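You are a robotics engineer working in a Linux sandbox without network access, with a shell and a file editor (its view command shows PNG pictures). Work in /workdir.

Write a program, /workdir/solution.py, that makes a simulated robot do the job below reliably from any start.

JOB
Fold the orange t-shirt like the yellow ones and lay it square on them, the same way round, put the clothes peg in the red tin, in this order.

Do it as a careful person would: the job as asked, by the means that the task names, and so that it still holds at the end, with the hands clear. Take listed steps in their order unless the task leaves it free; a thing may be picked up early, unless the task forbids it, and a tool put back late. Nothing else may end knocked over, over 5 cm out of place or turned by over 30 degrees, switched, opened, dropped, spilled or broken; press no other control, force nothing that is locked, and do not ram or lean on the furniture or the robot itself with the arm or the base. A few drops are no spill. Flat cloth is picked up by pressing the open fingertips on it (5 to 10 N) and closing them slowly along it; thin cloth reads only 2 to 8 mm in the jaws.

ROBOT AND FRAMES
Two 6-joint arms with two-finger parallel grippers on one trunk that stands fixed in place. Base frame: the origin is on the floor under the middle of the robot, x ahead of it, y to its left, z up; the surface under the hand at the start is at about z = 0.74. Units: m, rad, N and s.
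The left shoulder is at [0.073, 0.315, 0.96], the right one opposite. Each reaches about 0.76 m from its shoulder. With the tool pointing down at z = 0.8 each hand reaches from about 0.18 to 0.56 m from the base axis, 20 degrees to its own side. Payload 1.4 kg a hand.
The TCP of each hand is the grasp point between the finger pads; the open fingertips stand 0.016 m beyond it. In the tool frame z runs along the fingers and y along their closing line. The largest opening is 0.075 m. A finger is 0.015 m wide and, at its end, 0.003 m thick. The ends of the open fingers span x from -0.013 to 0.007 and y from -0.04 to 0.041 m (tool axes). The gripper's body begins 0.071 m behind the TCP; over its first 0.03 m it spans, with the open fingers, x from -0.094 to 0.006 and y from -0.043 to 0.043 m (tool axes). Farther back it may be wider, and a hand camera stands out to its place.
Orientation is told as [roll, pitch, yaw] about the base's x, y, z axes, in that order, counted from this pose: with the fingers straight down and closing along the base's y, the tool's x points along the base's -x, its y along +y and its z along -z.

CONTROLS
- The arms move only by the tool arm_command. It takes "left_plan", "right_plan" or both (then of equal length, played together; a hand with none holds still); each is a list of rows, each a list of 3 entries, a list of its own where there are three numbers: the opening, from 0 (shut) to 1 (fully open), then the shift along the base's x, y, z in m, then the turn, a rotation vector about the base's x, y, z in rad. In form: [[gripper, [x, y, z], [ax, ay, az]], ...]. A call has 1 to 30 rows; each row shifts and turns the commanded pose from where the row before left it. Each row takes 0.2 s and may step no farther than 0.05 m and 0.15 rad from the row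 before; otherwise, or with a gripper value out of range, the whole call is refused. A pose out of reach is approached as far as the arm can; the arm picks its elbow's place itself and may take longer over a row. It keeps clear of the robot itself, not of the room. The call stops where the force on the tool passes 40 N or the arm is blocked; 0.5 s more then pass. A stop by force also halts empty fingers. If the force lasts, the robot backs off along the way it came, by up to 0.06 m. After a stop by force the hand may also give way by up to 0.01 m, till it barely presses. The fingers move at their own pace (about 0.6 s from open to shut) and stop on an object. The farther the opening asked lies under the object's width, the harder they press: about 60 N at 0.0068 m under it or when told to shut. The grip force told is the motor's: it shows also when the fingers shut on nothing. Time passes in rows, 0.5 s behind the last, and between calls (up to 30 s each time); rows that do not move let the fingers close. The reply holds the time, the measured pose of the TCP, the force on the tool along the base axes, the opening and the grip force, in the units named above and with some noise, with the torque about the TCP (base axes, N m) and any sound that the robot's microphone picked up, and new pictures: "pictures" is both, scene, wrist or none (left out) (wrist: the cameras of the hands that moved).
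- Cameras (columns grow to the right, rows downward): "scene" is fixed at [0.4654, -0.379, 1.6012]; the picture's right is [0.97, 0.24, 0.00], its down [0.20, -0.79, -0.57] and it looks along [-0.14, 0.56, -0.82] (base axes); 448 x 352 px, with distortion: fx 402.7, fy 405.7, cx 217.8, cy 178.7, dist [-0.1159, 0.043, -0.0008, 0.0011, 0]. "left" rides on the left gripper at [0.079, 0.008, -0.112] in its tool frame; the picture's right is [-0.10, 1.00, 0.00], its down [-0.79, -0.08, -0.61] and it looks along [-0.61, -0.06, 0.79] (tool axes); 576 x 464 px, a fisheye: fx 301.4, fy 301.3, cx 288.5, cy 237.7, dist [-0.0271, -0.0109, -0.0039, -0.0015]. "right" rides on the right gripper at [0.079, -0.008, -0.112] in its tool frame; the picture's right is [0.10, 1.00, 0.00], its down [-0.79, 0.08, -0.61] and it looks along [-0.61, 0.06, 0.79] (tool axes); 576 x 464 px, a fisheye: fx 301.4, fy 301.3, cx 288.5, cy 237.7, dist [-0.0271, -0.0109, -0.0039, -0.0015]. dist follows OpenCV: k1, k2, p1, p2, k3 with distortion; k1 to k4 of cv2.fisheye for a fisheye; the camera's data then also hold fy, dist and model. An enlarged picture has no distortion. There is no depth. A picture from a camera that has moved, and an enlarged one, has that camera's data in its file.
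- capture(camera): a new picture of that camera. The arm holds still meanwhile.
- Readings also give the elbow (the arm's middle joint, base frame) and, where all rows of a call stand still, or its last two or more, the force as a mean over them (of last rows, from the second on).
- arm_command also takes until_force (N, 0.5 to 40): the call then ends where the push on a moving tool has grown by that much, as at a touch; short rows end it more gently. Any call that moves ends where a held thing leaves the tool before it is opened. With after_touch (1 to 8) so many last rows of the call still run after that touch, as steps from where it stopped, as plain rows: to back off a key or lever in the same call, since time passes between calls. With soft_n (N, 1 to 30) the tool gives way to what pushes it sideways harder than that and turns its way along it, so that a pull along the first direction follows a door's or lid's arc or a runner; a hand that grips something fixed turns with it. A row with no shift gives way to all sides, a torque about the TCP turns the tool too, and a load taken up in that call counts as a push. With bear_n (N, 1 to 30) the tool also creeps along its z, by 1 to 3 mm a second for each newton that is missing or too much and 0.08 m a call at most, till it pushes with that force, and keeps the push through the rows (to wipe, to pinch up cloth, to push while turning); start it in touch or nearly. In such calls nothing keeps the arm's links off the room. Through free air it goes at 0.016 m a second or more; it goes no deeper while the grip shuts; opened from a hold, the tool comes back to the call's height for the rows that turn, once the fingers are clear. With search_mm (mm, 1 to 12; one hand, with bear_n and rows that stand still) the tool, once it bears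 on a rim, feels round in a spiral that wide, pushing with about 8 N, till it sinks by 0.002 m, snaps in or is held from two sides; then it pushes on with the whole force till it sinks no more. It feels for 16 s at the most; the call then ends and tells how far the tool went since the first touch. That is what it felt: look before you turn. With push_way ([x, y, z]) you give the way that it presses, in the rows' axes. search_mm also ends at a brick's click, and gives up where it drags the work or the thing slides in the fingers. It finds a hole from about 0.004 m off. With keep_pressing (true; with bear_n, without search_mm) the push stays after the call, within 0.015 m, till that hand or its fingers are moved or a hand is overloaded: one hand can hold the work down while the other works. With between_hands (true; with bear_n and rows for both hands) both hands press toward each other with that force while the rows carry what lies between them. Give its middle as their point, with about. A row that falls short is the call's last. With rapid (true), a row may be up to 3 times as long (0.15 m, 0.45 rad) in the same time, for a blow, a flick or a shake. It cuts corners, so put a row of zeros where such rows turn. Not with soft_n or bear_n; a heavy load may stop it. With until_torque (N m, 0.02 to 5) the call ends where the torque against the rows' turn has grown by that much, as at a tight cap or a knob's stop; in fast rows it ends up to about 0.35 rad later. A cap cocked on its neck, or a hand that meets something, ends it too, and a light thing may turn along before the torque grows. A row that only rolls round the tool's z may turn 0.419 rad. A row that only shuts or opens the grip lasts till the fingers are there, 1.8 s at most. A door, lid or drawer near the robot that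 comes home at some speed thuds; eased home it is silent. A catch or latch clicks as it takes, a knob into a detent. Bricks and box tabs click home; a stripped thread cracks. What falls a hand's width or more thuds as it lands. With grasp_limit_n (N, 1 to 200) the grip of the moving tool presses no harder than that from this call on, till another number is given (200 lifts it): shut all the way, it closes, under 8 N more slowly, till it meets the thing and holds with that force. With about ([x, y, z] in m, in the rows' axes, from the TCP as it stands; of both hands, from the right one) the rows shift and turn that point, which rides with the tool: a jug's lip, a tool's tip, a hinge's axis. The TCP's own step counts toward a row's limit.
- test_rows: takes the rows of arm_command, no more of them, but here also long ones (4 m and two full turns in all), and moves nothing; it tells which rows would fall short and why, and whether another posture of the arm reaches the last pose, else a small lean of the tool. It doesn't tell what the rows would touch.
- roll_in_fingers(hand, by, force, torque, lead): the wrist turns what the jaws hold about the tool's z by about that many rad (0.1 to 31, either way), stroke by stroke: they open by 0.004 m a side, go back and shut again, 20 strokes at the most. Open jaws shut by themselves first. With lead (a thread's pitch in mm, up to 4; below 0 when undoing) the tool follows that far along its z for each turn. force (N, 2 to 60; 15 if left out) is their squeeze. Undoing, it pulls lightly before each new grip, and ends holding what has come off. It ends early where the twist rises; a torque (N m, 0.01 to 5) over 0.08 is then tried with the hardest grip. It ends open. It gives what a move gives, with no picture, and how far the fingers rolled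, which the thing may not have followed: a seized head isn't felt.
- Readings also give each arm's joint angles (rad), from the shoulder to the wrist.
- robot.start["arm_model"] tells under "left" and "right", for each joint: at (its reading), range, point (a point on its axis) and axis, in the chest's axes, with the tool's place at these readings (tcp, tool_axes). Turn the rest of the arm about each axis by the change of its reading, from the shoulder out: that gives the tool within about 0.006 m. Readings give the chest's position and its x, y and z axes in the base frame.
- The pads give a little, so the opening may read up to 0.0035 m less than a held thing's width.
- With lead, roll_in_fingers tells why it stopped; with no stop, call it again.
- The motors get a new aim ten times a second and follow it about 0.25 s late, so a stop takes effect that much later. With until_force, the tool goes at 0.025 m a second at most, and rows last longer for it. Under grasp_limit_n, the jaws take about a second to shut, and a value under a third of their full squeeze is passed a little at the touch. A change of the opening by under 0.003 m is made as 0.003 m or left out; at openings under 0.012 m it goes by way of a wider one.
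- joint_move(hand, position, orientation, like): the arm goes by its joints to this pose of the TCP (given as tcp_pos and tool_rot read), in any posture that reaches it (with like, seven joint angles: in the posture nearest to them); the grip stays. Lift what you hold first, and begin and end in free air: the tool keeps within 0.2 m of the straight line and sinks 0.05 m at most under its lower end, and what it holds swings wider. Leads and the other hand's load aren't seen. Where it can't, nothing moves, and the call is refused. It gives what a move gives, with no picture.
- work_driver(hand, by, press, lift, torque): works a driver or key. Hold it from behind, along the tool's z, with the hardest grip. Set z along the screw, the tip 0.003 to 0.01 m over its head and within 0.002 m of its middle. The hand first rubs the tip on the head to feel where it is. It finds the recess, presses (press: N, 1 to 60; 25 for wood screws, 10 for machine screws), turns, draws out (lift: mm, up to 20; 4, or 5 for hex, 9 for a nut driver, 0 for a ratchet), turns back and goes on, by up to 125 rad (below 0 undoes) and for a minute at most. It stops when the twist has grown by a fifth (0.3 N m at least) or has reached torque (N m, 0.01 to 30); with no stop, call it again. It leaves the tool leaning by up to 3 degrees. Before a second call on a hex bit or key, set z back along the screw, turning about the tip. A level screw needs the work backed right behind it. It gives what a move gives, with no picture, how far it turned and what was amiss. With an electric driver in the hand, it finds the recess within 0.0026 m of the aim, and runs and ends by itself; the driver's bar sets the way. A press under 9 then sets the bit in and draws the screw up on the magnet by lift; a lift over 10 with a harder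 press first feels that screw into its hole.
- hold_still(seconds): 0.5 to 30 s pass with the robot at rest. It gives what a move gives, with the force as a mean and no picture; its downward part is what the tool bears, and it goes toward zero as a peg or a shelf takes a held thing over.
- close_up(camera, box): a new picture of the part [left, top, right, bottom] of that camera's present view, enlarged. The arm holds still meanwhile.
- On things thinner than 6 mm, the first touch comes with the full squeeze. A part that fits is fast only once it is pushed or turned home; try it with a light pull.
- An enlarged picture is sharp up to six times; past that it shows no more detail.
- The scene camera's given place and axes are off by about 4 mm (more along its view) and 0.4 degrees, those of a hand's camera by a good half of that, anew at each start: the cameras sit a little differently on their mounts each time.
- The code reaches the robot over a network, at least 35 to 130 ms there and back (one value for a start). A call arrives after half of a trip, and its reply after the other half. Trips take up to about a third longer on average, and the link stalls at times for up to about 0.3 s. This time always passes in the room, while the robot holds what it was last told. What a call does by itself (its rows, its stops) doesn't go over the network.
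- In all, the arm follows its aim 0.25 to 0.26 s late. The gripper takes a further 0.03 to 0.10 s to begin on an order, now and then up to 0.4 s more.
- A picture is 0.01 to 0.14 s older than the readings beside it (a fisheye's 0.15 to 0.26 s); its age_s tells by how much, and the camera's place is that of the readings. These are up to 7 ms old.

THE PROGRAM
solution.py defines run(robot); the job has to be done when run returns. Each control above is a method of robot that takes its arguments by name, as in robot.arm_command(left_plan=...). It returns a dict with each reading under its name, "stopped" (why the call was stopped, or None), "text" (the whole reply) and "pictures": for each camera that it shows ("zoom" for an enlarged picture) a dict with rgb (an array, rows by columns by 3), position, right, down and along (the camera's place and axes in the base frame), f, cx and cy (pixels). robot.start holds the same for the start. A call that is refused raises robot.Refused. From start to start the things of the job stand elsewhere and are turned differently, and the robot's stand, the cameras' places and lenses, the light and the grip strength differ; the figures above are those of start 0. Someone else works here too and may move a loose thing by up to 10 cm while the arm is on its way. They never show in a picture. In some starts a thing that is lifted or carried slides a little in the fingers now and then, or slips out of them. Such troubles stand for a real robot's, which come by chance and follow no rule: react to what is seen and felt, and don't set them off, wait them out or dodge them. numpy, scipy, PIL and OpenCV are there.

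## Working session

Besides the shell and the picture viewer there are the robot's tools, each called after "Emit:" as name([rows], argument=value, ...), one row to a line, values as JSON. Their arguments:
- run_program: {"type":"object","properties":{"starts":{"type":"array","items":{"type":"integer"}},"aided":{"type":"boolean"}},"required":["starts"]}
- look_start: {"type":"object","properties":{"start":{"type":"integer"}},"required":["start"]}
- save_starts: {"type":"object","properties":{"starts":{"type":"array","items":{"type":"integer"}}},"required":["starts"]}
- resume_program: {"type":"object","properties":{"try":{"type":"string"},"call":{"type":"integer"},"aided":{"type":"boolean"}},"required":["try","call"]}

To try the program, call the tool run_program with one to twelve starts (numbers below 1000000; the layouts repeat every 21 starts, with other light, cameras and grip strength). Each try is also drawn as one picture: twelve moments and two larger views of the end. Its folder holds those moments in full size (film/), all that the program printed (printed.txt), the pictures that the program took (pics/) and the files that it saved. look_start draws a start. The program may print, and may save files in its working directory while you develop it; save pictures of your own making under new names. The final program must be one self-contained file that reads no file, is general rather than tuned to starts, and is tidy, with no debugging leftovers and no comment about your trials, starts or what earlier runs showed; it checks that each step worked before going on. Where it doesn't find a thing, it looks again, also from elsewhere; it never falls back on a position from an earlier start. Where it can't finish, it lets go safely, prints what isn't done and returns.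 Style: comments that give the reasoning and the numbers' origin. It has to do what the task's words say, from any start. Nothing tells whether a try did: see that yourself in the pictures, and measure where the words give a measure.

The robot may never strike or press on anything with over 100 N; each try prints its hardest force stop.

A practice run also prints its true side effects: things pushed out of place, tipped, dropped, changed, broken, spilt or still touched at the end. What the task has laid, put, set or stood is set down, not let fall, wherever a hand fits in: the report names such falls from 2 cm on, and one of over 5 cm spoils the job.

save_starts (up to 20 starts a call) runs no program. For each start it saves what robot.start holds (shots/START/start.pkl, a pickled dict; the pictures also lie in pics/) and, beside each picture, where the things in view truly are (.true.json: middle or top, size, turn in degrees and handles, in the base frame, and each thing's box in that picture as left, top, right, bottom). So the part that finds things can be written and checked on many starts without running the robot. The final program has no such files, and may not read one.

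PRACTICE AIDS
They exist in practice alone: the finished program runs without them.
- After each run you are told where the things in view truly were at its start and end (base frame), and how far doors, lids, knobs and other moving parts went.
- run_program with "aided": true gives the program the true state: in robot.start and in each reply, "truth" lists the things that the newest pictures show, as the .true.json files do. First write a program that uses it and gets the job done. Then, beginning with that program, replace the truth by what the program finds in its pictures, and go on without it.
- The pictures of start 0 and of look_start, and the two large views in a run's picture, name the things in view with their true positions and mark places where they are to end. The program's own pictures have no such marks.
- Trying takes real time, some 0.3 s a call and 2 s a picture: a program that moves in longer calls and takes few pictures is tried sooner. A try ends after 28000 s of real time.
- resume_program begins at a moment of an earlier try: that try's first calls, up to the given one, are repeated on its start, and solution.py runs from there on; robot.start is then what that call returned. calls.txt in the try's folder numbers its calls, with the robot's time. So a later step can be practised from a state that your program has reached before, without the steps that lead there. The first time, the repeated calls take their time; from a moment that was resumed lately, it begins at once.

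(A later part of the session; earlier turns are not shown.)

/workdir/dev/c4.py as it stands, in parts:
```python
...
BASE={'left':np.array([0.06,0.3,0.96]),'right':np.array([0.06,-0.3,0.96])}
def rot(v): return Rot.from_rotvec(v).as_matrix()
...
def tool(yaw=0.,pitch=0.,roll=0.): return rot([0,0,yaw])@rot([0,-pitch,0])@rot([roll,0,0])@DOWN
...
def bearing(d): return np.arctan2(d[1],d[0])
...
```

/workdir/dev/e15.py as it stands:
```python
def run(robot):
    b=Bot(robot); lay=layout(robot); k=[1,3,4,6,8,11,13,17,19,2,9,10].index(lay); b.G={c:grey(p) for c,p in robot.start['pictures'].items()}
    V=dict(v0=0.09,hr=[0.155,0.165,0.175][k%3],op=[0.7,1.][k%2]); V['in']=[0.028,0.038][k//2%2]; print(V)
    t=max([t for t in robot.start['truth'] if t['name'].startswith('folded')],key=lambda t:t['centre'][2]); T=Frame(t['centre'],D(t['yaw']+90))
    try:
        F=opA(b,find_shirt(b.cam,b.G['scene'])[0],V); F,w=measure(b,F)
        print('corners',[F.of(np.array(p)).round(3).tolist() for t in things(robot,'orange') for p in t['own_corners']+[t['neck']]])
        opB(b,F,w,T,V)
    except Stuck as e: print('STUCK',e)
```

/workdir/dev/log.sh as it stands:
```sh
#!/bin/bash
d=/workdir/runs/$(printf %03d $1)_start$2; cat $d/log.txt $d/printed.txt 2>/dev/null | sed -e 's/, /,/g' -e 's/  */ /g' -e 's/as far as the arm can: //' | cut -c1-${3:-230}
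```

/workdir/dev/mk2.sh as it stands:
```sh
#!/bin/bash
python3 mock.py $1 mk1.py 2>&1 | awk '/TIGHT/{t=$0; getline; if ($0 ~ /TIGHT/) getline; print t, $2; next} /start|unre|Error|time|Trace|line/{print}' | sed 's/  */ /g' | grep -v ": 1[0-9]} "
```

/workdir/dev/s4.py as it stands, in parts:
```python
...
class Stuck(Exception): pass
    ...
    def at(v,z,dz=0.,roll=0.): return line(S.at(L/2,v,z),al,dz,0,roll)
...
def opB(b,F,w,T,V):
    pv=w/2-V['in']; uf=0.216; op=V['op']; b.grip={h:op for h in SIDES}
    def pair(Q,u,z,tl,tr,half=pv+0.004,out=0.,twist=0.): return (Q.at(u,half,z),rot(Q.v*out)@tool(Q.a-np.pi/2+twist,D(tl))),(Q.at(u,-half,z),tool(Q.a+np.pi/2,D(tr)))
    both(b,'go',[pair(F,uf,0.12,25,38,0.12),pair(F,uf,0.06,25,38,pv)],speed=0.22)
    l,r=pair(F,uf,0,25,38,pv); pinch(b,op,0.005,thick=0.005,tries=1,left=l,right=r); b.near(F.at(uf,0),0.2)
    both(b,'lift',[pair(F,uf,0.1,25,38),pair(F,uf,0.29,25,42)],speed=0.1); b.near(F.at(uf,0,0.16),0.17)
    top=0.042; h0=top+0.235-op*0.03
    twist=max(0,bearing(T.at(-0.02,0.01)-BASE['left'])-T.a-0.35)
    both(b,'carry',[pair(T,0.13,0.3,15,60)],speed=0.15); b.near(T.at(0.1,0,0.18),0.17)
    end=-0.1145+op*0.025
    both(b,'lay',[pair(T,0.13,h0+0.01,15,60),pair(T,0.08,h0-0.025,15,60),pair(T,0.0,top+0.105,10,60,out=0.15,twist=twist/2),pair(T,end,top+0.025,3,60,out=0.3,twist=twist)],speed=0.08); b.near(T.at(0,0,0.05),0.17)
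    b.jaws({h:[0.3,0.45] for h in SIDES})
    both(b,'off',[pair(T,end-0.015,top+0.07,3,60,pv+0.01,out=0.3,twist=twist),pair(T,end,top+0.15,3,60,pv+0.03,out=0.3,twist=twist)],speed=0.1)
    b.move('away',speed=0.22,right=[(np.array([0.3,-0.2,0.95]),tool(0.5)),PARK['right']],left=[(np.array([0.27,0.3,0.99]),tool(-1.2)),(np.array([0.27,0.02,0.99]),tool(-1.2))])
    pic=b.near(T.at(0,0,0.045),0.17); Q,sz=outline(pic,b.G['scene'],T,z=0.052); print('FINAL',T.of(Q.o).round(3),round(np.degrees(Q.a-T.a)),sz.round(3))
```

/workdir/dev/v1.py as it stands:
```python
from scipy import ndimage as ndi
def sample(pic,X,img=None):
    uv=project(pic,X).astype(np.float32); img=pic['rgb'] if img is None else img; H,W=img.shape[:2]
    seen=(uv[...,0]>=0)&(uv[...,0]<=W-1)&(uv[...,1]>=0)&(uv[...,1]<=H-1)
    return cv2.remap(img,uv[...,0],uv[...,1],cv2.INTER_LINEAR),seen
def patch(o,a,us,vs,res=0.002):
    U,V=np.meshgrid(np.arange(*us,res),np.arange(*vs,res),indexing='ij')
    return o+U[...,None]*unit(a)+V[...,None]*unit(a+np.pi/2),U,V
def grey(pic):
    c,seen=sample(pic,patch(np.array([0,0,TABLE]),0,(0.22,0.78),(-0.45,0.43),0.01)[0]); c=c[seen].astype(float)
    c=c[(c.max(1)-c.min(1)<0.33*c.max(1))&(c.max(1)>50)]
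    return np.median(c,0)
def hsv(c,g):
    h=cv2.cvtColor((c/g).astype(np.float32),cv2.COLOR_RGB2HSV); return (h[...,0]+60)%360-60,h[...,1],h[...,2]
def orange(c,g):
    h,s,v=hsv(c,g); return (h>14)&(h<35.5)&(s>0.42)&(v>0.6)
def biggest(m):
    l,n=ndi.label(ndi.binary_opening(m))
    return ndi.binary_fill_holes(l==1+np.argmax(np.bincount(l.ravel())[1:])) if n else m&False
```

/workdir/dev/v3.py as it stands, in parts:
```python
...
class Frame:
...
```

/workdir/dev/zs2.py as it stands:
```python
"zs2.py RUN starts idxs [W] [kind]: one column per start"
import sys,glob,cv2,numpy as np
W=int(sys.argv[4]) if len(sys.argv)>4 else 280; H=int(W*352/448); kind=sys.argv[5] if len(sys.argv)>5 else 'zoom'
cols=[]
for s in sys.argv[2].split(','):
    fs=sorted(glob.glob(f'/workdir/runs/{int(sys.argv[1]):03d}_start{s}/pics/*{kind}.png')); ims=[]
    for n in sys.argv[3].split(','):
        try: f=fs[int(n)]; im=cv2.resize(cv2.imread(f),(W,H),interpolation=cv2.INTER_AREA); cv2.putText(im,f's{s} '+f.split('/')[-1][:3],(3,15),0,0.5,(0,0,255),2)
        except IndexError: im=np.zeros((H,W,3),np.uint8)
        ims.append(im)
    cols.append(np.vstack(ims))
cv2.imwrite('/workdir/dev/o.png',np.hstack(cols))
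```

```bash
cd /workdir/dev; python3 - <<'E'
s=open('s4.py').read()
s=s.replace("25,38","38,40").replace("pair(F,uf,0.29,25,42)","pair(F,uf,0.29,38,45)").replace("top=0.042;","top=V['top'];")
s=s.replace("twist=max(0,bearing(T.at(-0.02,0.01)-BASE['left'])-T.a-0.35)","twist=max(0,bearing(T.at(-0.05,0.01)-BASE['left'])-T.a-0.3); tl,tr=(5,58) if top else (38,40)")
s=s.replace("15,60)","tl+10,tr)").replace("10,60,","tl+5,tr,").replace("3,60,","tl,tr,").replace("out=0.15","out=0.05").replace("out=0.3","out=0.1").replace("tool(Q.a+np.pi/2,D(tr))","rot(Q.v*out*2)@tool(Q.a+np.pi/2+2*out,D(tr))")
s=s.replace("T,z=0.052)","T,z=0.01+top)").replace("(np.array([0.27,0.02,0.99]),tool(-1.2))])","(np.array([0.27,0.02 if top else 0.4,0.99]),tool(-1.2 if top else 0))])")
s=s.replace("pv=w/2-V['in']","pv=max(0.054,w/2-V['in'])")
open('s4.py','w').write(s)
s=open('e15.py').read()
s=s.replace("[1,3,4,6,8,11,13,17,19,2,9,10]","[1,3,4,6,8,11,13,17,19,7,9,2]").replace("    try:","    V['top']=0.042\n    if T.o[0]<0.32: T=Frame((0.4,-0.03),0); V['top']=0\n    try:")
open('e15.py','w').write(s)
E
./mk.sh c4.py dbg.py v1.py v3.py s4.py e15.py; ./mk2.sh 1,3,4,6,8,11,13,17,19,7,9,2 | head -70
```

```text
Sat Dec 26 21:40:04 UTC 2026
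== start 1
 unreachable left [0.46 0.377 0.988] 0.001
 unreachable left [0.448 0.38 0.98 ] 0.003
 unreachable left [0.436 0.383 0.971] 0.004
 unreachable left [0.426 0.386 0.96 ] 0.003
 unreachable left [0.417 0.389 0.95 ] 0.002
 unreachable left [0.407 0.392 0.94 ] 0.001
 TIGHT {'left': 0, 'right': 1, 'arms': -9} [[0.26, 0.43, 0.82], [0.23, 0.29, 0.81]] lay
 TIGHT {'left': 0, 'right': 1, 'arms': -3} [[0.26, 0.43, 0.82], [0.23, 0.29, 0.81]] jaws
 TIGHT {'left': -1, 'right': 0, 'arms': -2} [[0.27, 0.45, 0.94], [0.22, 0.27, 0.94]] off
time 71 calls 32 pics 6
== start 3
 TIGHT {'arms': 5} [[0.21, -0.09, 0.77], [0.57, -0.09, 0.77]] above
 TIGHT {'arms': 7} [[0.21, -0.09, 0.77], [0.57, -0.09, 0.77]] up
time 71 calls 31 pics 5
== start 4
 TIGHT {'arms': 4} [[0.47, 0.01, 0.81], [0.43, -0.11, 0.81]] go
 TIGHT {'arms': 5} [[0.47, 0.01, 0.77], [0.43, -0.11, 0.77]] above
 TIGHT {'arms': 5} [[0.47, 0.02, 0.74], [0.42, -0.12, 0.74]] press
 TIGHT {'arms': 5} [[0.47, 0.01, 0.77], [0.43, -0.11, 0.77]] up
 TIGHT {'arms': 5} [[0.47, 0.02, 1.04], [0.43, -0.12, 1.04]] lift
time 71 calls 32 pics 6
== start 6
 TIGHT {'arms': 4} [[0.47, 0.01, 0.81], [0.43, -0.11, 0.81]] go
 TIGHT {'arms': 5} [[0.47, 0.01, 0.77], [0.43, -0.11, 0.77]] above
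 TIGHT {'arms': 5} [[0.47, 0.02, 0.74], [0.42, -0.12, 0.74]] press
 TIGHT {'arms': 5} [[0.47, 0.01, 0.77], [0.43, -0.11, 0.77]] up
 TIGHT {'arms': 5} [[0.47, 0.02, 1.04], [0.43, -0.12, 1.04]] lift
 TIGHT {'arms': 3} [[0.31, 0.04, 0.77], [0.31, -0.1, 0.77]] lay
 TIGHT {'arms': 3} [[0.31, 0.04, 0.77], [0.31, -0.1, 0.77]] jaws
 TIGHT {'arms': 7} [[0.31, 0.06, 0.9], [0.31, -0.12, 0.9]] off
time 71 calls 31 pics 5
== start 8
time 71 calls 31 pics 5
== start 11
 TIGHT {'arms': 2} [[0.28, -0.16, 0.77], [0.6, -0.02, 0.77]] above
time 71 calls 32 pics 6
== start 13
 TIGHT {'arms': 4} [[0.47, 0.01, 0.81], [0.43, -0.11, 0.81]] go
 TIGHT {'arms': 5} [[0.47, 0.01, 0.77], [0.43, -0.11, 0.77]] above
 TIGHT {'arms': 5} [[0.47, 0.02, 0.74], [0.42, -0.12, 0.74]] press
 TIGHT {'arms': 5} [[0.47, 0.01, 0.77], [0.43, -0.11, 0.77]] up
 TIGHT {'arms': 5} [[0.47, 0.02, 1.04], [0.43, -0.12, 1.04]] lift
time 71 calls 32 pics 6
== start 17
 TIGHT {'arms': 4} [[0.47, 0.01, 0.81], [0.43, -0.11, 0.81]] go
 TIGHT {'arms': 5} [[0.47, 0.01, 0.77], [0.43, -0.11, 0.77]] above
 TIGHT {'arms': 5} [[0.47, 0.02, 0.74], [0.42, -0.12, 0.74]] press
 TIGHT {'arms': 5} [[0.47, 0.01, 0.77], [0.43, -0.11, 0.77]] up
 TIGHT {'arms': 5} [[0.47, 0.02, 1.04], [0.43, -0.12, 1.04]] lift
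 TIGHT {'left': -3, 'right': 13, 'arms': 7} [[0.26, 0.4, 0.94], [0.24, 0.22, 0.94]] off
time 72 calls 32 pics 6
== start 19
 TIGHT {'arms': 8} [[0.25, -0.13, 0.77], [0.58, 0.01, 0.77]] above
time 72 calls 32 pics 6
== start 7
time 72 calls 31 pics 5
== start 9
 TIGHT {'arms': 5} [[0.22, -0.08, 0.77], [0.58, -0.07, 0.77]] above
 TIGHT {'arms': 4} [[0.47, 0.01, 0.81], [0.43, -0.11, 0.81]] go
 TIGHT {'arms': 5} [[0.47, 0.01, 0.77], [0.43, -0.11, 0.77]] above
 TIGHT {'arms': 5} [[0.47, 0.02, 0.74], [0.42, -0.12, 0.74]] press
 TIGHT {'arms': 5} [[0.47, 0.01, 0.77], [0.43, -0.11, 0.77]] up
 TIGHT {'arms': 5} [[0.47, 0.02, 1.04], [0.43, -0.12, 1.04]] lift
 TIGHT {'arms': 3} [[0.3, 0.04, 0.77], [0.31, -0.1, 0.77]] lay
 TIGHT {'arms': 3} [[0.3, 0.04, 0.77], [0.31, -0.1, 0.77]] jaws
 TIGHT {'arms': 7} [[0.3, 0.06, 0.9], [0.31, -0.12, 0.9]] off
time 70 calls 31 pics 5
== start 2
 TIGHT {'arms': 9} [[0.22, -0.06, 0.77], [0.56, 0.03, 0.77]] above
```

Emit:
run_program(starts=[1,3,4,6,8,11,13,17,19,7,9,2], aided=true)

```text
start 1: the program ran to its end; ended at 83 s after 38 calls; force stops 0; side effects: none; picture: runs/019_start1/film.png
truly, at the start (base frame, m): orange t-shirt middle [0.497, -0.113, 0.742], its own corners (two of the hem, then the upper outer ends) [[0.288, 0.081, 0.742], [0.247, -0.249, 0.742], [0.579, -0.377, 0.743], [0.642, 0.123, 0.743]], the middle of its top edge [0.698, -0.138, 0.742], 100% lying open; clothes peg middle [0.537, 0.368, 0.747], turned -89.0 degrees; peg tin top [0.653, 0.319, 0.744], turned -67.0 degrees; folded yellow t-shirt middle [0.341, 0.342, 0.771], turned -106.0 degrees; folded yellow t-shirt middle [0.348, 0.332, 0.75], turned -109.0 degrees
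truly, at the end (base frame, m): orange t-shirt middle [0.34, 0.354, 0.793], its own corners (two of the hem, then the upper outer ends) [[0.416, 0.44, 0.741], [0.415, 0.295, 0.788], [0.395, 0.332, 0.787], [0.42, 0.361, 0.785]], the middle of its top edge [0.451, 0.308, 0.78], 30% lying open; clothes peg middle [0.537, 0.368, 0.747], turned -89.0 degrees; peg tin top [0.653, 0.319, 0.744], turned -67.0 degrees; porch post middle [0.29, -0.525, 0.764], turned -90.0 degrees; gable with a hole middle [0.295, -0.585, 0.777], turned 0.0 degrees; porch post middle [0.37, -0.525, 0.764], turned -90.0 degrees; long plain log middle [0.295, -0.645, 0.75], turned 0.0 degrees; long green log middle [0.295, -0.695, 0.75], turned 0.0 degrees; long plain log middle [0.295, -0.745, 0.75], turned 0.0 degrees; chimney middle [0.47, -0.525, 0.759], turned -90.0 degrees; plain gable middle [0.475, -0.585, 0.777], turned 0.0 degrees; long plain log middle [0.295, -0.795, 0.75], turned 0.0 degrees; long green log middle [0.475, -0.645, 0.75], turned 0.0 degrees; long plain log middle [0.475, -0.695, 0.75], turned 0.0 degrees; long plain log middle [0.475, -0.745, 0.75], turned 0.0 degrees; folded yellow t-shirt middle [0.341, 0.342, 0.771], turned -106.0 degrees

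start 3: the program ran to its end; ended at 96 s after 33 calls; force stops 0; side effects: none; picture: runs/019_start3/film.png
truly, at the start (base frame, m): orange t-shirt middle [0.41, -0.187, 0.742], its own corners (two of the hem, then the upper outer ends) [[0.176, -0.024, 0.742], [0.181, -0.357, 0.742], [0.529, -0.437, 0.742], [0.521, 0.067, 0.743]], the middle of its top edge [0.613, -0.184, 0.742], 100% lying open; clothes peg middle [0.474, 0.278, 0.747], turned -90.0 degrees; peg tin top [0.592, 0.255, 0.744], turned -65.0 degrees; folded yellow t-shirt middle [0.292, 0.279, 0.771], turned -79.0 degrees; folded yellow t-shirt middle [0.305, 0.279, 0.75], turned -82.0 degrees
truly, at the end (base frame, m): orange t-shirt middle [0.381, -0.034, 0.753], its own corners (two of the hem, then the upper outer ends) [[0.472, 0.059, 0.752], [0.487, -0.073, 0.745], [0.433, -0.012, 0.747], [0.43, -0.087, 0.757]], the middle of its top edge [0.494, -0.048, 0.743], 29% lying open; clothes peg middle [0.474, 0.278, 0.747], turned -90.0 degrees; peg tin top [0.592, 0.255, 0.744], turned -65.0 degrees; porch post middle [0.24, -0.575, 0.764], turned -90.0 degrees; porch post middle [0.32, -0.575, 0.764], turned -90.0 degrees; gable with a hole middle [0.245, -0.635, 0.777], turned 0.0 degrees; long plain log middle [0.245, -0.695, 0.75], turned 0.0 degrees; folded yellow t-shirt middle [0.292, 0.279, 0.771], turned -79.0 degrees; chimney middle [0.42, -0.575, 0.759], turned -90.0 degrees; folded yellow t-shirt middle [0.305, 0.279, 0.75], turned -82.0 degrees; plain gable middle [0.425, -0.635, 0.777], turned 0.0 degrees; long green log middle [0.245, -0.745, 0.75], turned 0.0 degrees; long green log middle [0.425, -0.695, 0.75], turned 0.0 degrees; long plain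 log middle [0.245, -0.795, 0.75], turned 0.0 degrees; long plain log middle [0.425, -0.745, 0.75], turned 0.0 degrees; long plain log middle [0.245, -0.845, 0.75], turned 0.0 degrees

start 4: the program ran to its end; ended at 90 s after 34 calls; force stops 0; side effects: none; picture: runs/019_start4/film.png
truly, at the start (base frame, m): orange t-shirt middle [0.492, -0.098, 0.742], its own corners (two of the hem, then the upper outer ends) [[0.234, 0.025, 0.742], [0.294, -0.303, 0.742], [0.65, -0.326, 0.743], [0.56, 0.171, 0.743]], the middle of its top edge [0.692, -0.062, 0.742], 100% lying open; clothes peg middle [0.515, 0.396, 0.747], turned -73.0 degrees; peg tin top [0.668, 0.339, 0.744], turned -112.0 degrees; folded yellow t-shirt middle [0.336, 0.309, 0.771], turned -88.0 degrees; folded yellow t-shirt middle [0.347, 0.302, 0.75], turned -90.0 degrees
truly, at the end (base frame, m): orange t-shirt middle [0.32, 0.324, 0.792], its own corners (two of the hem, then the upper outer ends) [[0.391, 0.416, 0.76], [0.41, 0.286, 0.787], [0.378, 0.337, 0.787], [0.391, 0.34, 0.79]], the middle of its top edge [0.438, 0.33, 0.783], 30% lying open; clothes peg middle [0.515, 0.396, 0.747], turned -73.0 degrees; peg tin top [0.668, 0.339, 0.744], turned -112.0 degrees; gable with a hole middle [0.295, -0.535, 0.777], turned 0.0 degrees; porch post middle [0.29, -0.475, 0.764], turned -90.0 degrees; long plain log middle [0.295, -0.595, 0.75], turned 0.0 degrees; long green log middle [0.295, -0.645, 0.75], turned 0.0 degrees; porch post middle [0.37, -0.475, 0.764], turned -90.0 degrees; long plain log middle [0.295, -0.695, 0.75], turned 0.0 degrees; long plain log middle [0.295, -0.745, 0.75], turned 0.0 degrees; plain gable middle [0.475, -0.535, 0.777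], turned 0.0 degrees; chimney middle [0.47, -0.475, 0.759], turned -90.0 degrees; long green log middle [0.475, -0.595, 0.75], turned 0.0 degrees; long plain log middle [0.475, -0.695, 0.75], turned 0.0 degrees; folded yellow t-shirt middle [0.336, 0.309, 0.771], turned -88.0 degrees; folded yellow t-shirt middle [0.347, 0.302, 0.75], turned -90.0 degrees

start 6: the program ran to its end; ended at 94 s after 33 calls; force stops 0; side effects: none; picture: runs/019_start6/film.png
truly, at the start (base frame, m): orange t-shirt middle [0.45, -0.177, 0.742], its own corners (two of the hem, then the upper outer ends) [[0.209, -0.025, 0.742], [0.229, -0.357, 0.742], [0.58, -0.421, 0.743], [0.549, 0.082, 0.743]], the middle of its top edge [0.653, -0.164, 0.742], 100% lying open; clothes peg middle [0.486, 0.206, 0.747], turned -89.0 degrees; peg tin top [0.637, 0.212, 0.744], turned -99.0 degrees; folded yellow t-shirt middle [0.305, 0.282, 0.771], turned -82.0 degrees; folded yellow t-shirt middle [0.319, 0.281, 0.75], turned -84.0 degrees
truly, at the end (base frame, m): orange t-shirt middle [0.38, -0.033, 0.754], its own corners (two of the hem, then the upper outer ends) [[0.474, 0.016, 0.745], [0.485, -0.08, 0.749], [0.416, -0.041, 0.745], [0.451, -0.064, 0.753]], the middle of its top edge [0.49, -0.042, 0.743], 27% lying open; clothes peg middle [0.486, 0.206, 0.747], turned -89.0 degrees; peg tin top [0.637, 0.212, 0.744], turned -99.0 degrees; porch post middle [0.24, -0.575, 0.764], turned -90.0 degrees; gable with a hole middle [0.245, -0.635, 0.777], turned 0.0 degrees; porch post middle [0.32, -0.575, 0.764], turned -90.0 degrees; long plain log middle [0.245, -0.695, 0.75], turned 0.0 degrees; folded yellow t-shirt middle [0.305, 0.282, 0.771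], turned -82.0 degrees; chimney middle [0.42, -0.575, 0.759], turned -90.0 degrees; folded yellow t-shirt middle [0.319, 0.281, 0.75], turned -84.0 degrees; long green log middle [0.245, -0.745, 0.75], turned 0.0 degrees; plain gable middle [0.425, -0.635, 0.777], turned 0.0 degrees; long green log middle [0.425, -0.695, 0.75], turned 0.0 degrees; long plain log middle [0.245, -0.795, 0.75], turned 0.0 degrees; long plain log middle [0.425, -0.745, 0.75], turned 0.0 degrees; long plain log middle [0.245, -0.845, 0.75], turned 0.0 degrees

start 8: the program ran to its end; ended at 95 s after 34 calls; force stops 0; side effects: none; picture: runs/019_start8/film.png
truly, at the start (base frame, m): orange t-shirt middle [0.458, -0.14, 0.742], its own corners (two of the hem, then the upper outer ends) [[0.218, 0.014, 0.742], [0.236, -0.318, 0.742], [0.586, -0.386, 0.743], [0.559, 0.118, 0.743]], the middle of its top edge [0.661, -0.129, 0.742], 100% lying open; clothes peg middle [0.554, 0.269, 0.747], turned -76.0 degrees; peg tin top [0.667, 0.286, 0.744], turned -72.0 degrees; folded yellow t-shirt middle [0.347, 0.293, 0.771], turned -92.0 degrees; folded yellow t-shirt middle [0.357, 0.283, 0.75], turned -94.0 degrees
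truly, at the end (base frame, m): orange t-shirt middle [0.333, 0.31, 0.792], its own corners (two of the hem, then the upper outer ends) [[0.402, 0.403, 0.747], [0.414, 0.258, 0.786], [0.392, 0.322, 0.793], [0.399, 0.33, 0.783]], the middle of its top edge [0.452, 0.301, 0.783], 31% lying open; clothes peg middle [0.554, 0.269, 0.747], turned -76.0 degrees; peg tin top [0.667, 0.286, 0.744], turned -72.0 degrees; porch post middle [0.29, -0.525, 0.764], turned -90.0 degrees; gable with a hole middle [0.295, -0.585, 0.777], turned 0.0 degrees; porch post middle [0.37, -0.525, 0.764], turned -90.0 degrees; long plain log middle [0.295, -0.645, 0.75], turned 0.0 degrees; long green log middle [0.295, -0.695, 0.75], turned 0.0 degrees; long plain log middle [0.295, -0.745, 0.75], turned 0.0 degrees; chimney middle [0.47, -0.525, 0.759], turned -90.0 degrees; plain gable middle [0.475, -0.585, 0.777], turned 0.0 degrees; long plain log middle [0.295, -0.795, 0.75], turned 0.0 degrees; folded yellow t-shirt middle [0.347, 0.293, 0.771], turned -92.0 degrees; long plain log middle [0.475, -0.695, 0.75], turned 0.0 degrees; folded yellow t-shirt middle [0.357, 0.283, 0.75], turned -94.0 degrees; long plain log middle [0.475, -0.745, 0.75], turned 0.0 degrees

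start 11: the program ran to its end; ended at 94 s after 34 calls; force stops 0; side effects: none; picture: runs/019_start11/film.png
truly, at the start (base frame, m): orange t-shirt middle [0.503, -0.158, 0.742], its own corners (two of the hem, then the upper outer ends) [[0.224, -0.1, 0.742], [0.358, -0.404, 0.742], [0.709, -0.343, 0.743], [0.506, 0.119, 0.743]], the middle of its top edge [0.688, -0.077, 0.742], 100% lying open; clothes peg middle [0.539, 0.258, 0.747], turned -83.0 degrees; peg tin top [0.679, 0.31, 0.744], turned -94.0 degrees; folded yellow t-shirt middle [0.314, 0.307, 0.771], turned -93.0 degrees; folded yellow t-shirt middle [0.324, 0.296, 0.75], turned -95.0 degrees; red tin middle [0.679, 0.31, 0.76], turned -94.0 degrees
truly, at the end (base frame, m): orange t-shirt middle [0.384, -0.026, 0.755], its own corners (two of the hem, then the upper outer ends) [[0.456, 0.017, 0.745], [0.453, -0.106, 0.75], [0.443, 0.013, 0.748], [0.447, -0.073, 0.762]], the middle of its top edge [0.501, -0.031, 0.742], 28% lying open; clothes peg middle [0.539, 0.258, 0.747], turned -83.0 degrees; peg tin top [0.679, 0.31, 0.744], turned -94.0 degrees; porch post middle [0.29, -0.525, 0.764], turned -90.0 degrees; gable with a hole middle [0.295, -0.585, 0.777], turned 0.0 degrees; porch post middle [0.37, -0.525, 0.764], turned -90.0 degrees; long plain log middle [0.295, -0.645, 0.75], turned 0.0 degrees; folded yellow t-shirt middle [0.314, 0.307, 0.771], turned -93.0 degrees; long green log middle [0.295, -0.695, 0.75], turned 0.0 degrees; folded yellow t-shirt middle [0.324, 0.296, 0.75], turned -95.0 degrees; long plain log middle [0.295, -0.745, 0.75], turned 0.0 degrees; chimney middle [0.47, -0.525, 0.759], turned -90.0 degrees; plain gable middle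 [0.475, -0.585, 0.777], turned 0.0 degrees; long plain log middle [0.295, -0.795, 0.75], turned 0.0 degrees; long green log middle [0.475, -0.645, 0.75], turned 0.0 degrees; long plain log middle [0.475, -0.695, 0.75], turned 0.0 degrees

start 13: the program ran to its end; ended at 92 s after 34 calls; force stops 0; side effects: none; picture: runs/019_start13/film.png
truly, at the start (base frame, m): orange t-shirt middle [0.562, -0.14, 0.742], its own corners (two of the hem, then the upper outer ends) [[0.348, 0.049, 0.742], [0.315, -0.283, 0.742], [0.652, -0.402, 0.743], [0.701, 0.1, 0.743]], the middle of its top edge [0.764, -0.159, 0.742], 100% lying open; clothes peg middle [0.548, 0.263, 0.747], turned -92.0 degrees; peg tin top [0.697, 0.346, 0.744], turned -128.0 degrees; folded yellow t-shirt middle [0.364, 0.279, 0.771], turned -85.0 degrees; folded yellow t-shirt middle [0.377, 0.275, 0.75], turned -88.0 degrees
truly, at the end (base frame, m): orange t-shirt middle [0.351, 0.284, 0.794], its own corners (two of the hem, then the upper outer ends) [[0.435, 0.378, 0.782], [0.468, 0.261, 0.788], [0.389, 0.344, 0.788], [0.421, 0.263, 0.802]], the middle of its top edge [0.456, 0.274, 0.797], 27% lying open; clothes peg middle [0.548, 0.263, 0.747], turned -92.0 degrees; peg tin top [0.697, 0.346, 0.744], turned -128.0 degrees; porch post middle [0.34, -0.525, 0.764], turned -90.0 degrees; gable with a hole middle [0.345, -0.585, 0.777], turned 0.0 degrees; long plain log middle [0.345, -0.645, 0.75], turned 0.0 degrees; porch post middle [0.42, -0.525, 0.764], turned -90.0 degrees; long green log middle [0.345, -0.695, 0.75], turned 0.0 degrees; long plain log middle [0.345, -0.745, 0.75], turned 0.0 degrees; chimney middle [0.52, -0.525, 0.759], turned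 -90.0 degrees; plain gable middle [0.525, -0.585, 0.777], turned 0.0 degrees; long plain log middle [0.345, -0.795, 0.75], turned 0.0 degrees; folded yellow t-shirt middle [0.364, 0.279, 0.771], turned -85.0 degrees; folded yellow t-shirt middle [0.377, 0.275, 0.75], turned -88.0 degrees; long plain log middle [0.525, -0.695, 0.75], turned 0.0 degrees; long plain log middle [0.525, -0.745, 0.75], turned 0.0 degrees

start 17: the program ran to its end; ended at 94 s after 36 calls; force stops 0; side effects: none; picture: runs/019_start17/film.png
truly, at the start (base frame, m): orange t-shirt middle [0.501, -0.162, 0.742], its own corners (two of the hem, then the upper outer ends) [[0.261, -0.008, 0.742], [0.279, -0.34, 0.742], [0.629, -0.408, 0.743], [0.602, 0.096, 0.743]], the middle of its top edge [0.704, -0.151, 0.742], 100% lying open; clothes peg middle [0.557, 0.347, 0.747], turned -110.0 degrees; peg tin top [0.752, 0.306, 0.744], turned -78.0 degrees; folded yellow t-shirt middle [0.34, 0.304, 0.771], turned -101.0 degrees; folded yellow t-shirt middle [0.348, 0.291, 0.75], turned -104.0 degrees
truly, at the end (base frame, m): orange t-shirt middle [0.317, 0.318, 0.791], its own corners (two of the hem, then the upper outer ends) [[0.434, 0.415, 0.742], [0.428, 0.252, 0.79], [0.351, 0.347, 0.787], [0.355, 0.266, 0.796]], the middle of its top edge [0.417, 0.302, 0.789], 29% lying open; clothes peg middle [0.557, 0.347, 0.747], turned -110.0 degrees; peg tin top [0.752, 0.306, 0.744], turned -78.0 degrees; porch post middle [0.29, -0.525, 0.764], turned -90.0 degrees; gable with a hole middle [0.295, -0.585, 0.777], turned 0.0 degrees; porch post middle [0.37, -0.525, 0.764], turned -90.0 degrees; long plain log middle [0.295, -0.645, 0.75], turned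 0.0 degrees; long green log middle [0.295, -0.695, 0.75], turned 0.0 degrees; long plain log middle [0.295, -0.745, 0.75], turned 0.0 degrees; chimney middle [0.47, -0.525, 0.759], turned -90.0 degrees; plain gable middle [0.475, -0.585, 0.777], turned 0.0 degrees; long green log middle [0.475, -0.645, 0.75], turned 0.0 degrees; long plain log middle [0.295, -0.795, 0.75], turned 0.0 degrees; folded yellow t-shirt middle [0.34, 0.304, 0.771], turned -101.0 degrees; folded yellow t-shirt middle [0.348, 0.291, 0.75], turned -104.0 degrees; long plain log middle [0.475, -0.695, 0.75], turned 0.0 degrees

start 19: the program ran to its end; ended at 89 s after 35 calls; force stops 0; side effects: none; picture: runs/019_start19/film.png
truly, at the start (base frame, m): orange t-shirt middle [0.517, -0.125, 0.742], its own corners (two of the hem, then the upper outer ends) [[0.237, -0.068, 0.742], [0.373, -0.372, 0.742], [0.724, -0.309, 0.743], [0.518, 0.151, 0.742]], the middle of its top edge [0.702, -0.043, 0.742], 100% lying open; clothes peg middle [0.558, 0.218, 0.747], turned 61.0 degrees; peg tin top [0.669, 0.301, 0.744], turned -98.0 degrees; folded yellow t-shirt middle [0.336, 0.322, 0.771], turned -94.0 degrees; folded yellow t-shirt middle [0.345, 0.309, 0.75], turned -97.0 degrees
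truly, at the end (base frame, m): orange t-shirt middle [0.322, 0.331, 0.793], its own corners (two of the hem, then the upper outer ends) [[0.434, 0.457, 0.743], [0.456, 0.293, 0.791], [0.366, 0.368, 0.787], [0.34, 0.281, 0.799]], the middle of its top edge [0.405, 0.33, 0.797], 30% lying open; clothes peg middle [0.558, 0.218, 0.747], turned 61.0 degrees; peg tin top [0.669, 0.301, 0.744], turned -98.0 degrees; porch post middle [0.29, -0.525, 0.764], turned -90.0 degrees; gable with a hole middle [0.295, -0.585, 0.777], turned 0.0 degrees; porch post middle [0.37, -0.525, 0.764], turned -90.0 degrees; long plain log middle [0.295, -0.645, 0.75], turned 0.0 degrees; long green log middle [0.295, -0.695, 0.75], turned 0.0 degrees; long plain log middle [0.295, -0.745, 0.75], turned 0.0 degrees; chimney middle [0.47, -0.525, 0.759], turned -90.0 degrees; plain gable middle [0.475, -0.585, 0.777], turned 0.0 degrees; long plain log middle [0.295, -0.795, 0.75], turned 0.0 degrees; long green log middle [0.475, -0.645, 0.75], turned 0.0 degrees; long plain log middle [0.475, -0.695, 0.75], turned 0.0 degrees; folded yellow t-shirt middle [0.336, 0.322, 0.771], turned -94.0 degrees; folded yellow t-shirt middle [0.345, 0.309, 0.75], turned -97.0 degrees

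start 7: the program ran to its end; ended at 92 s after 33 calls; force stops 0; side effects: none; picture: runs/019_start7/film.png
truly, at the start (base frame, m): orange t-shirt middle [0.46, -0.157, 0.742], its own corners (two of the hem, then the upper outer ends) [[0.235, 0.017, 0.742], [0.223, -0.315, 0.742], [0.566, -0.413, 0.743], [0.583, 0.091, 0.742]], the middle of its top edge [0.663, -0.164, 0.742], 100% lying open; clothes peg middle [0.524, 0.334, 0.747], turned -87.0 degrees; peg tin top [0.736, 0.279, 0.744], turned -86.0 degrees; folded yellow t-shirt middle [0.356, 0.293, 0.771], turned -84.0 degrees; folded yellow t-shirt middle [0.369, 0.291, 0.75], turned -86.0 degrees
truly, at the end (base frame, m): orange t-shirt middle [0.349, 0.288, 0.795], its own corners (two of the hem, then the upper outer ends) [[0.435, 0.387, 0.791], [0.456, 0.28, 0.792], [0.386, 0.352, 0.792], [0.398, 0.24, 0.801]], the middle of its top edge [0.458, 0.296, 0.793], 27% lying open; clothes peg middle [0.524, 0.334, 0.747], turned -87.0 degrees; peg tin top [0.736, 0.279, 0.744], turned -86.0 degrees; porch post middle [0.29, -0.525, 0.764], turned -90.0 degrees; gable with a hole middle [0.295, -0.585, 0.777], turned 0.0 degrees; porch post middle [0.37, -0.525, 0.764], turned -90.0 degrees; long plain log middle [0.295, -0.645, 0.75], turned 0.0 degrees; long green log middle [0.295, -0.695, 0.75], turned 0.0 degrees; chimney middle [0.47, -0.525, 0.759], turned -90.0 degrees; long plain log middle [0.295, -0.745, 0.75], turned 0.0 degrees; plain gable middle [0.475, -0.585, 0.777], turned 0.0 degrees; long green log middle [0.475, -0.645, 0.75], turned 0.0 degrees; long plain log middle [0.295, -0.795, 0.75], turned 0.0 degrees; folded yellow t-shirt middle [0.356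, 0.293, 0.771], turned -84.0 degrees; long plain log middle [0.475, -0.695, 0.75], turned 0.0 degrees; folded yellow t-shirt middle [0.369, 0.291, 0.75], turned -86.0 degrees

start 9: the program ran to its end; ended at 87 s after 33 calls; force stops 0; side effects: none; picture: runs/019_start9/film.png
truly, at the start (base frame, m): orange t-shirt middle [0.428, -0.172, 0.742], its own corners (two of the hem, then the upper outer ends) [[0.189, -0.017, 0.742], [0.205, -0.349, 0.742], [0.554, -0.418, 0.743], [0.53, 0.086, 0.743]], the middle of its top edge [0.631, -0.162, 0.742], 100% lying open; clothes peg middle [0.514, 0.224, 0.747], turned -95.0 degrees; peg tin top [0.643, 0.215, 0.744], turned -57.0 degrees; folded yellow t-shirt middle [0.304, 0.319, 0.771], turned -83.0 degrees; folded yellow t-shirt middle [0.317, 0.317, 0.75], turned -86.0 degrees
truly, at the end (base frame, m): orange t-shirt middle [0.387, -0.034, 0.753], its own corners (two of the hem, then the upper outer ends) [[0.474, 0.034, 0.753], [0.481, -0.077, 0.746], [0.46, -0.014, 0.746], [0.434, -0.039, 0.75]], the middle of its top edge [0.5, -0.049, 0.742], 30% lying open; clothes peg middle [0.514, 0.224, 0.747], turned -95.0 degrees; peg tin top [0.643, 0.215, 0.744], turned -57.0 degrees; porch post middle [0.24, -0.525, 0.764], turned -90.0 degrees; gable with a hole middle [0.245, -0.585, 0.777], turned 0.0 degrees; porch post middle [0.32, -0.525, 0.764], turned -90.0 degrees; long plain log middle [0.245, -0.645, 0.75], turned 0.0 degrees; folded yellow t-shirt middle [0.304, 0.319, 0.771], turned -83.0 degrees; long green log middle [0.245, -0.695, 0.75], turned 0.0 degrees; folded yellow t-shirt middle [0.317, 0.317, 0.75], turned -86.0 degrees; chimney middle [0.42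, -0.525, 0.759], turned -90.0 degrees; plain gable middle [0.425, -0.585, 0.777], turned 0.0 degrees; long plain log middle [0.245, -0.745, 0.75], turned 0.0 degrees; long green log middle [0.425, -0.645, 0.75], turned 0.0 degrees; long plain log middle [0.245, -0.795, 0.75], turned 0.0 degrees; long plain log middle [0.425, -0.695, 0.75], turned 0.0 degrees

start 2: the program ran to its end; ended at 90 s after 33 calls; force stops 0; side effects: none; picture: runs/019_start2/film.png
truly, at the start (base frame, m): orange t-shirt middle [0.44, -0.093, 0.742], its own corners (two of the hem, then the upper outer ends) [[0.171, 0.002, 0.742], [0.264, -0.318, 0.742], [0.621, -0.303, 0.743], [0.479, 0.181, 0.743]], the middle of its top edge [0.635, -0.036, 0.742], 100% lying open; clothes peg middle [0.53, 0.397, 0.747], turned 87.0 degrees; peg tin top [0.693, 0.199, 0.744], turned -83.0 degrees; folded yellow t-shirt middle [0.284, 0.352, 0.771], turned -89.0 degrees; folded yellow t-shirt middle [0.295, 0.344, 0.75], turned -92.0 degrees
truly, at the end (base frame, m): orange t-shirt middle [0.387, -0.04, 0.755], its own corners (two of the hem, then the upper outer ends) [[0.477, -0.027, 0.756], [0.47, -0.067, 0.748], [0.442, -0.017, 0.749], [0.407, -0.074, 0.754]], the middle of its top edge [0.503, -0.027, 0.742], 28% lying open; clothes peg middle [0.53, 0.397, 0.747], turned 87.0 degrees; peg tin top [0.693, 0.199, 0.744], turned -83.0 degrees; porch post middle [0.24, -0.525, 0.764], turned -90.0 degrees; gable with a hole middle [0.245, -0.585, 0.777], turned 0.0 degrees; porch post middle [0.32, -0.525, 0.764], turned -90.0 degrees; long plain log middle [0.245, -0.645, 0.75], turned 0.0 degrees; folded yellow t-shirt middle [0.284, 0.352, 0.771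], turned -89.0 degrees; folded yellow t-shirt middle [0.295, 0.344, 0.75], turned -92.0 degrees; long green log middle [0.245, -0.695, 0.75], turned 0.0 degrees; chimney middle [0.42, -0.525, 0.759], turned -90.0 degrees; plain gable middle [0.425, -0.585, 0.777], turned 0.0 degrees; long plain log middle [0.245, -0.745, 0.75], turned 0.0 degrees; long green log middle [0.425, -0.645, 0.75], turned 0.0 degrees; long plain log middle [0.425, -0.695, 0.75], turned 0.0 degrees; long plain log middle [0.245, -0.795, 0.75], turned 0.0 degrees
```

```bash
cd /workdir/dev; for s in 1 3 4 6 8 11 13 17 19 7 9 2; do echo -n "$s: "; ./log.sh 19 $s 400 | awk '/hr/{printf "%s %s %s ", $4,$6,$8} /L0/{printf "%s ",$2} /STRIP/{printf "%s ",$0} / lift /{match($0,/w=[0-9.]*/); printf "%s ", substr($0,RSTART,RLENGTH)} /FINAL|STUCK|MISS/{printf "%s ",$0} /stopped|!!/{n++} END{print "stops",n}' | sed 's/  */ /g; s/right.*width//'; done; python3 zs2.py 19 4,8,13,7,3,11 -6,-5,-4,-3,-1 270; cp o.png o1.png
```

```text
1: 0.7,'in': 0.376 w=3.2 w=2.3 STRIP  [0.182 0.153] hem [0.009 0. ] end 0.456 w=5.2 w=4.9 FINAL [-0.004 0.02 ] 7 [0.273 0.198] stops 6
3: 1.0,'in': 0.369 w=3.4 w=3.5 STRIP  [0.185 0.166] hem [0.015 0.004] end 0.458 w=7.0 w=6.9 FINAL [-0.01 0.001] 1 [0.228 0.219] stops 
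4: 0.7,'in': 0.367 w=4.0 w=3.5 STRIP  [0.179 0.187] hem [0.003 0.004] end 0.456 w=7.5 w=7.3 FINAL [-0.016 0.016] 7 [0.258 0.205] stops 
6: 1.0,'in': 0.366 w=3.8 w=3.2 STRIP  [0.18 0.169] hem [0.006 0.012] end 0.452 w=8.0 w=8.0 FINAL [-0.017 -0.002] 1 [0.224 0.196] stops 
8: 0.7,'in': 0.37 w=3.7 w=3.7 STRIP  [0.173 0.177] hem [0.004 0. ] end 0.462 w=7.4 w=6.5 FINAL [-0.013 0.009] 1 [0.257 0.207] stops 2
11: 1.0,'in': 0.367 w=3.1 w=3.1 STRIP  [0.17 0.148] hem [-0.015 0.012] end 0.458 w=7.7 w=4.7 FINAL [-0.015 -0.006] 5 [0.268 0.197] stops 1
13: 0.7,'in': 0.364 w=4.1 w=3.2 STRIP  [0.179 0.145] hem [0.007 0.004] end 0.45 w=7.0 w=7.0 FINAL [-0.001 0.01 ] 5 [0.221 0.182] stops 1
17: 1.0,'in': 0.359 w=3.0 w=3.6 STRIP  [0.182 0.175] hem [0.022 0.013] end 0.462 w=7.8 w=8.5 FINAL [-0.006 0.025] 6 [0.217 0.243] stops 3
19: 0.7,'in': 0.365 w=4.0 w=3.3 STRIP  [0.183 0.167] hem [0.069 0.015] end 0.45 w=4.6 w=5.3 FINAL [-0.001 0.02 ] 11 [0.232 0.228] stops 2
7: 1.0,'in': 0.37 w=3.1 w=3.4 STRIP  [0.184 0.149] hem [0.009 0.008] end 0.454 w=7.4 w=7.4 FINAL [-0.001 -0.002] 8 [0.215 0.194] stops 
9: 0.7,'in': 0.369 w=3.8 w=3.5 STRIP  [0.177 0.181] hem [0.001 0.008] end 0.448 w=7.2 w=7.0 FINAL [-0.004 0.003] -2 [0.22 0.206] stops 1
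2: 1.0,'in': 0.372 w=2.2 w=3.1 STRIP  [0.162 0.179] hem [0.03 0.015] end 0.454 w=3.6 w=7.0 FINAL [-0. -0.012] -5 [0.215 0.196] stops 
```

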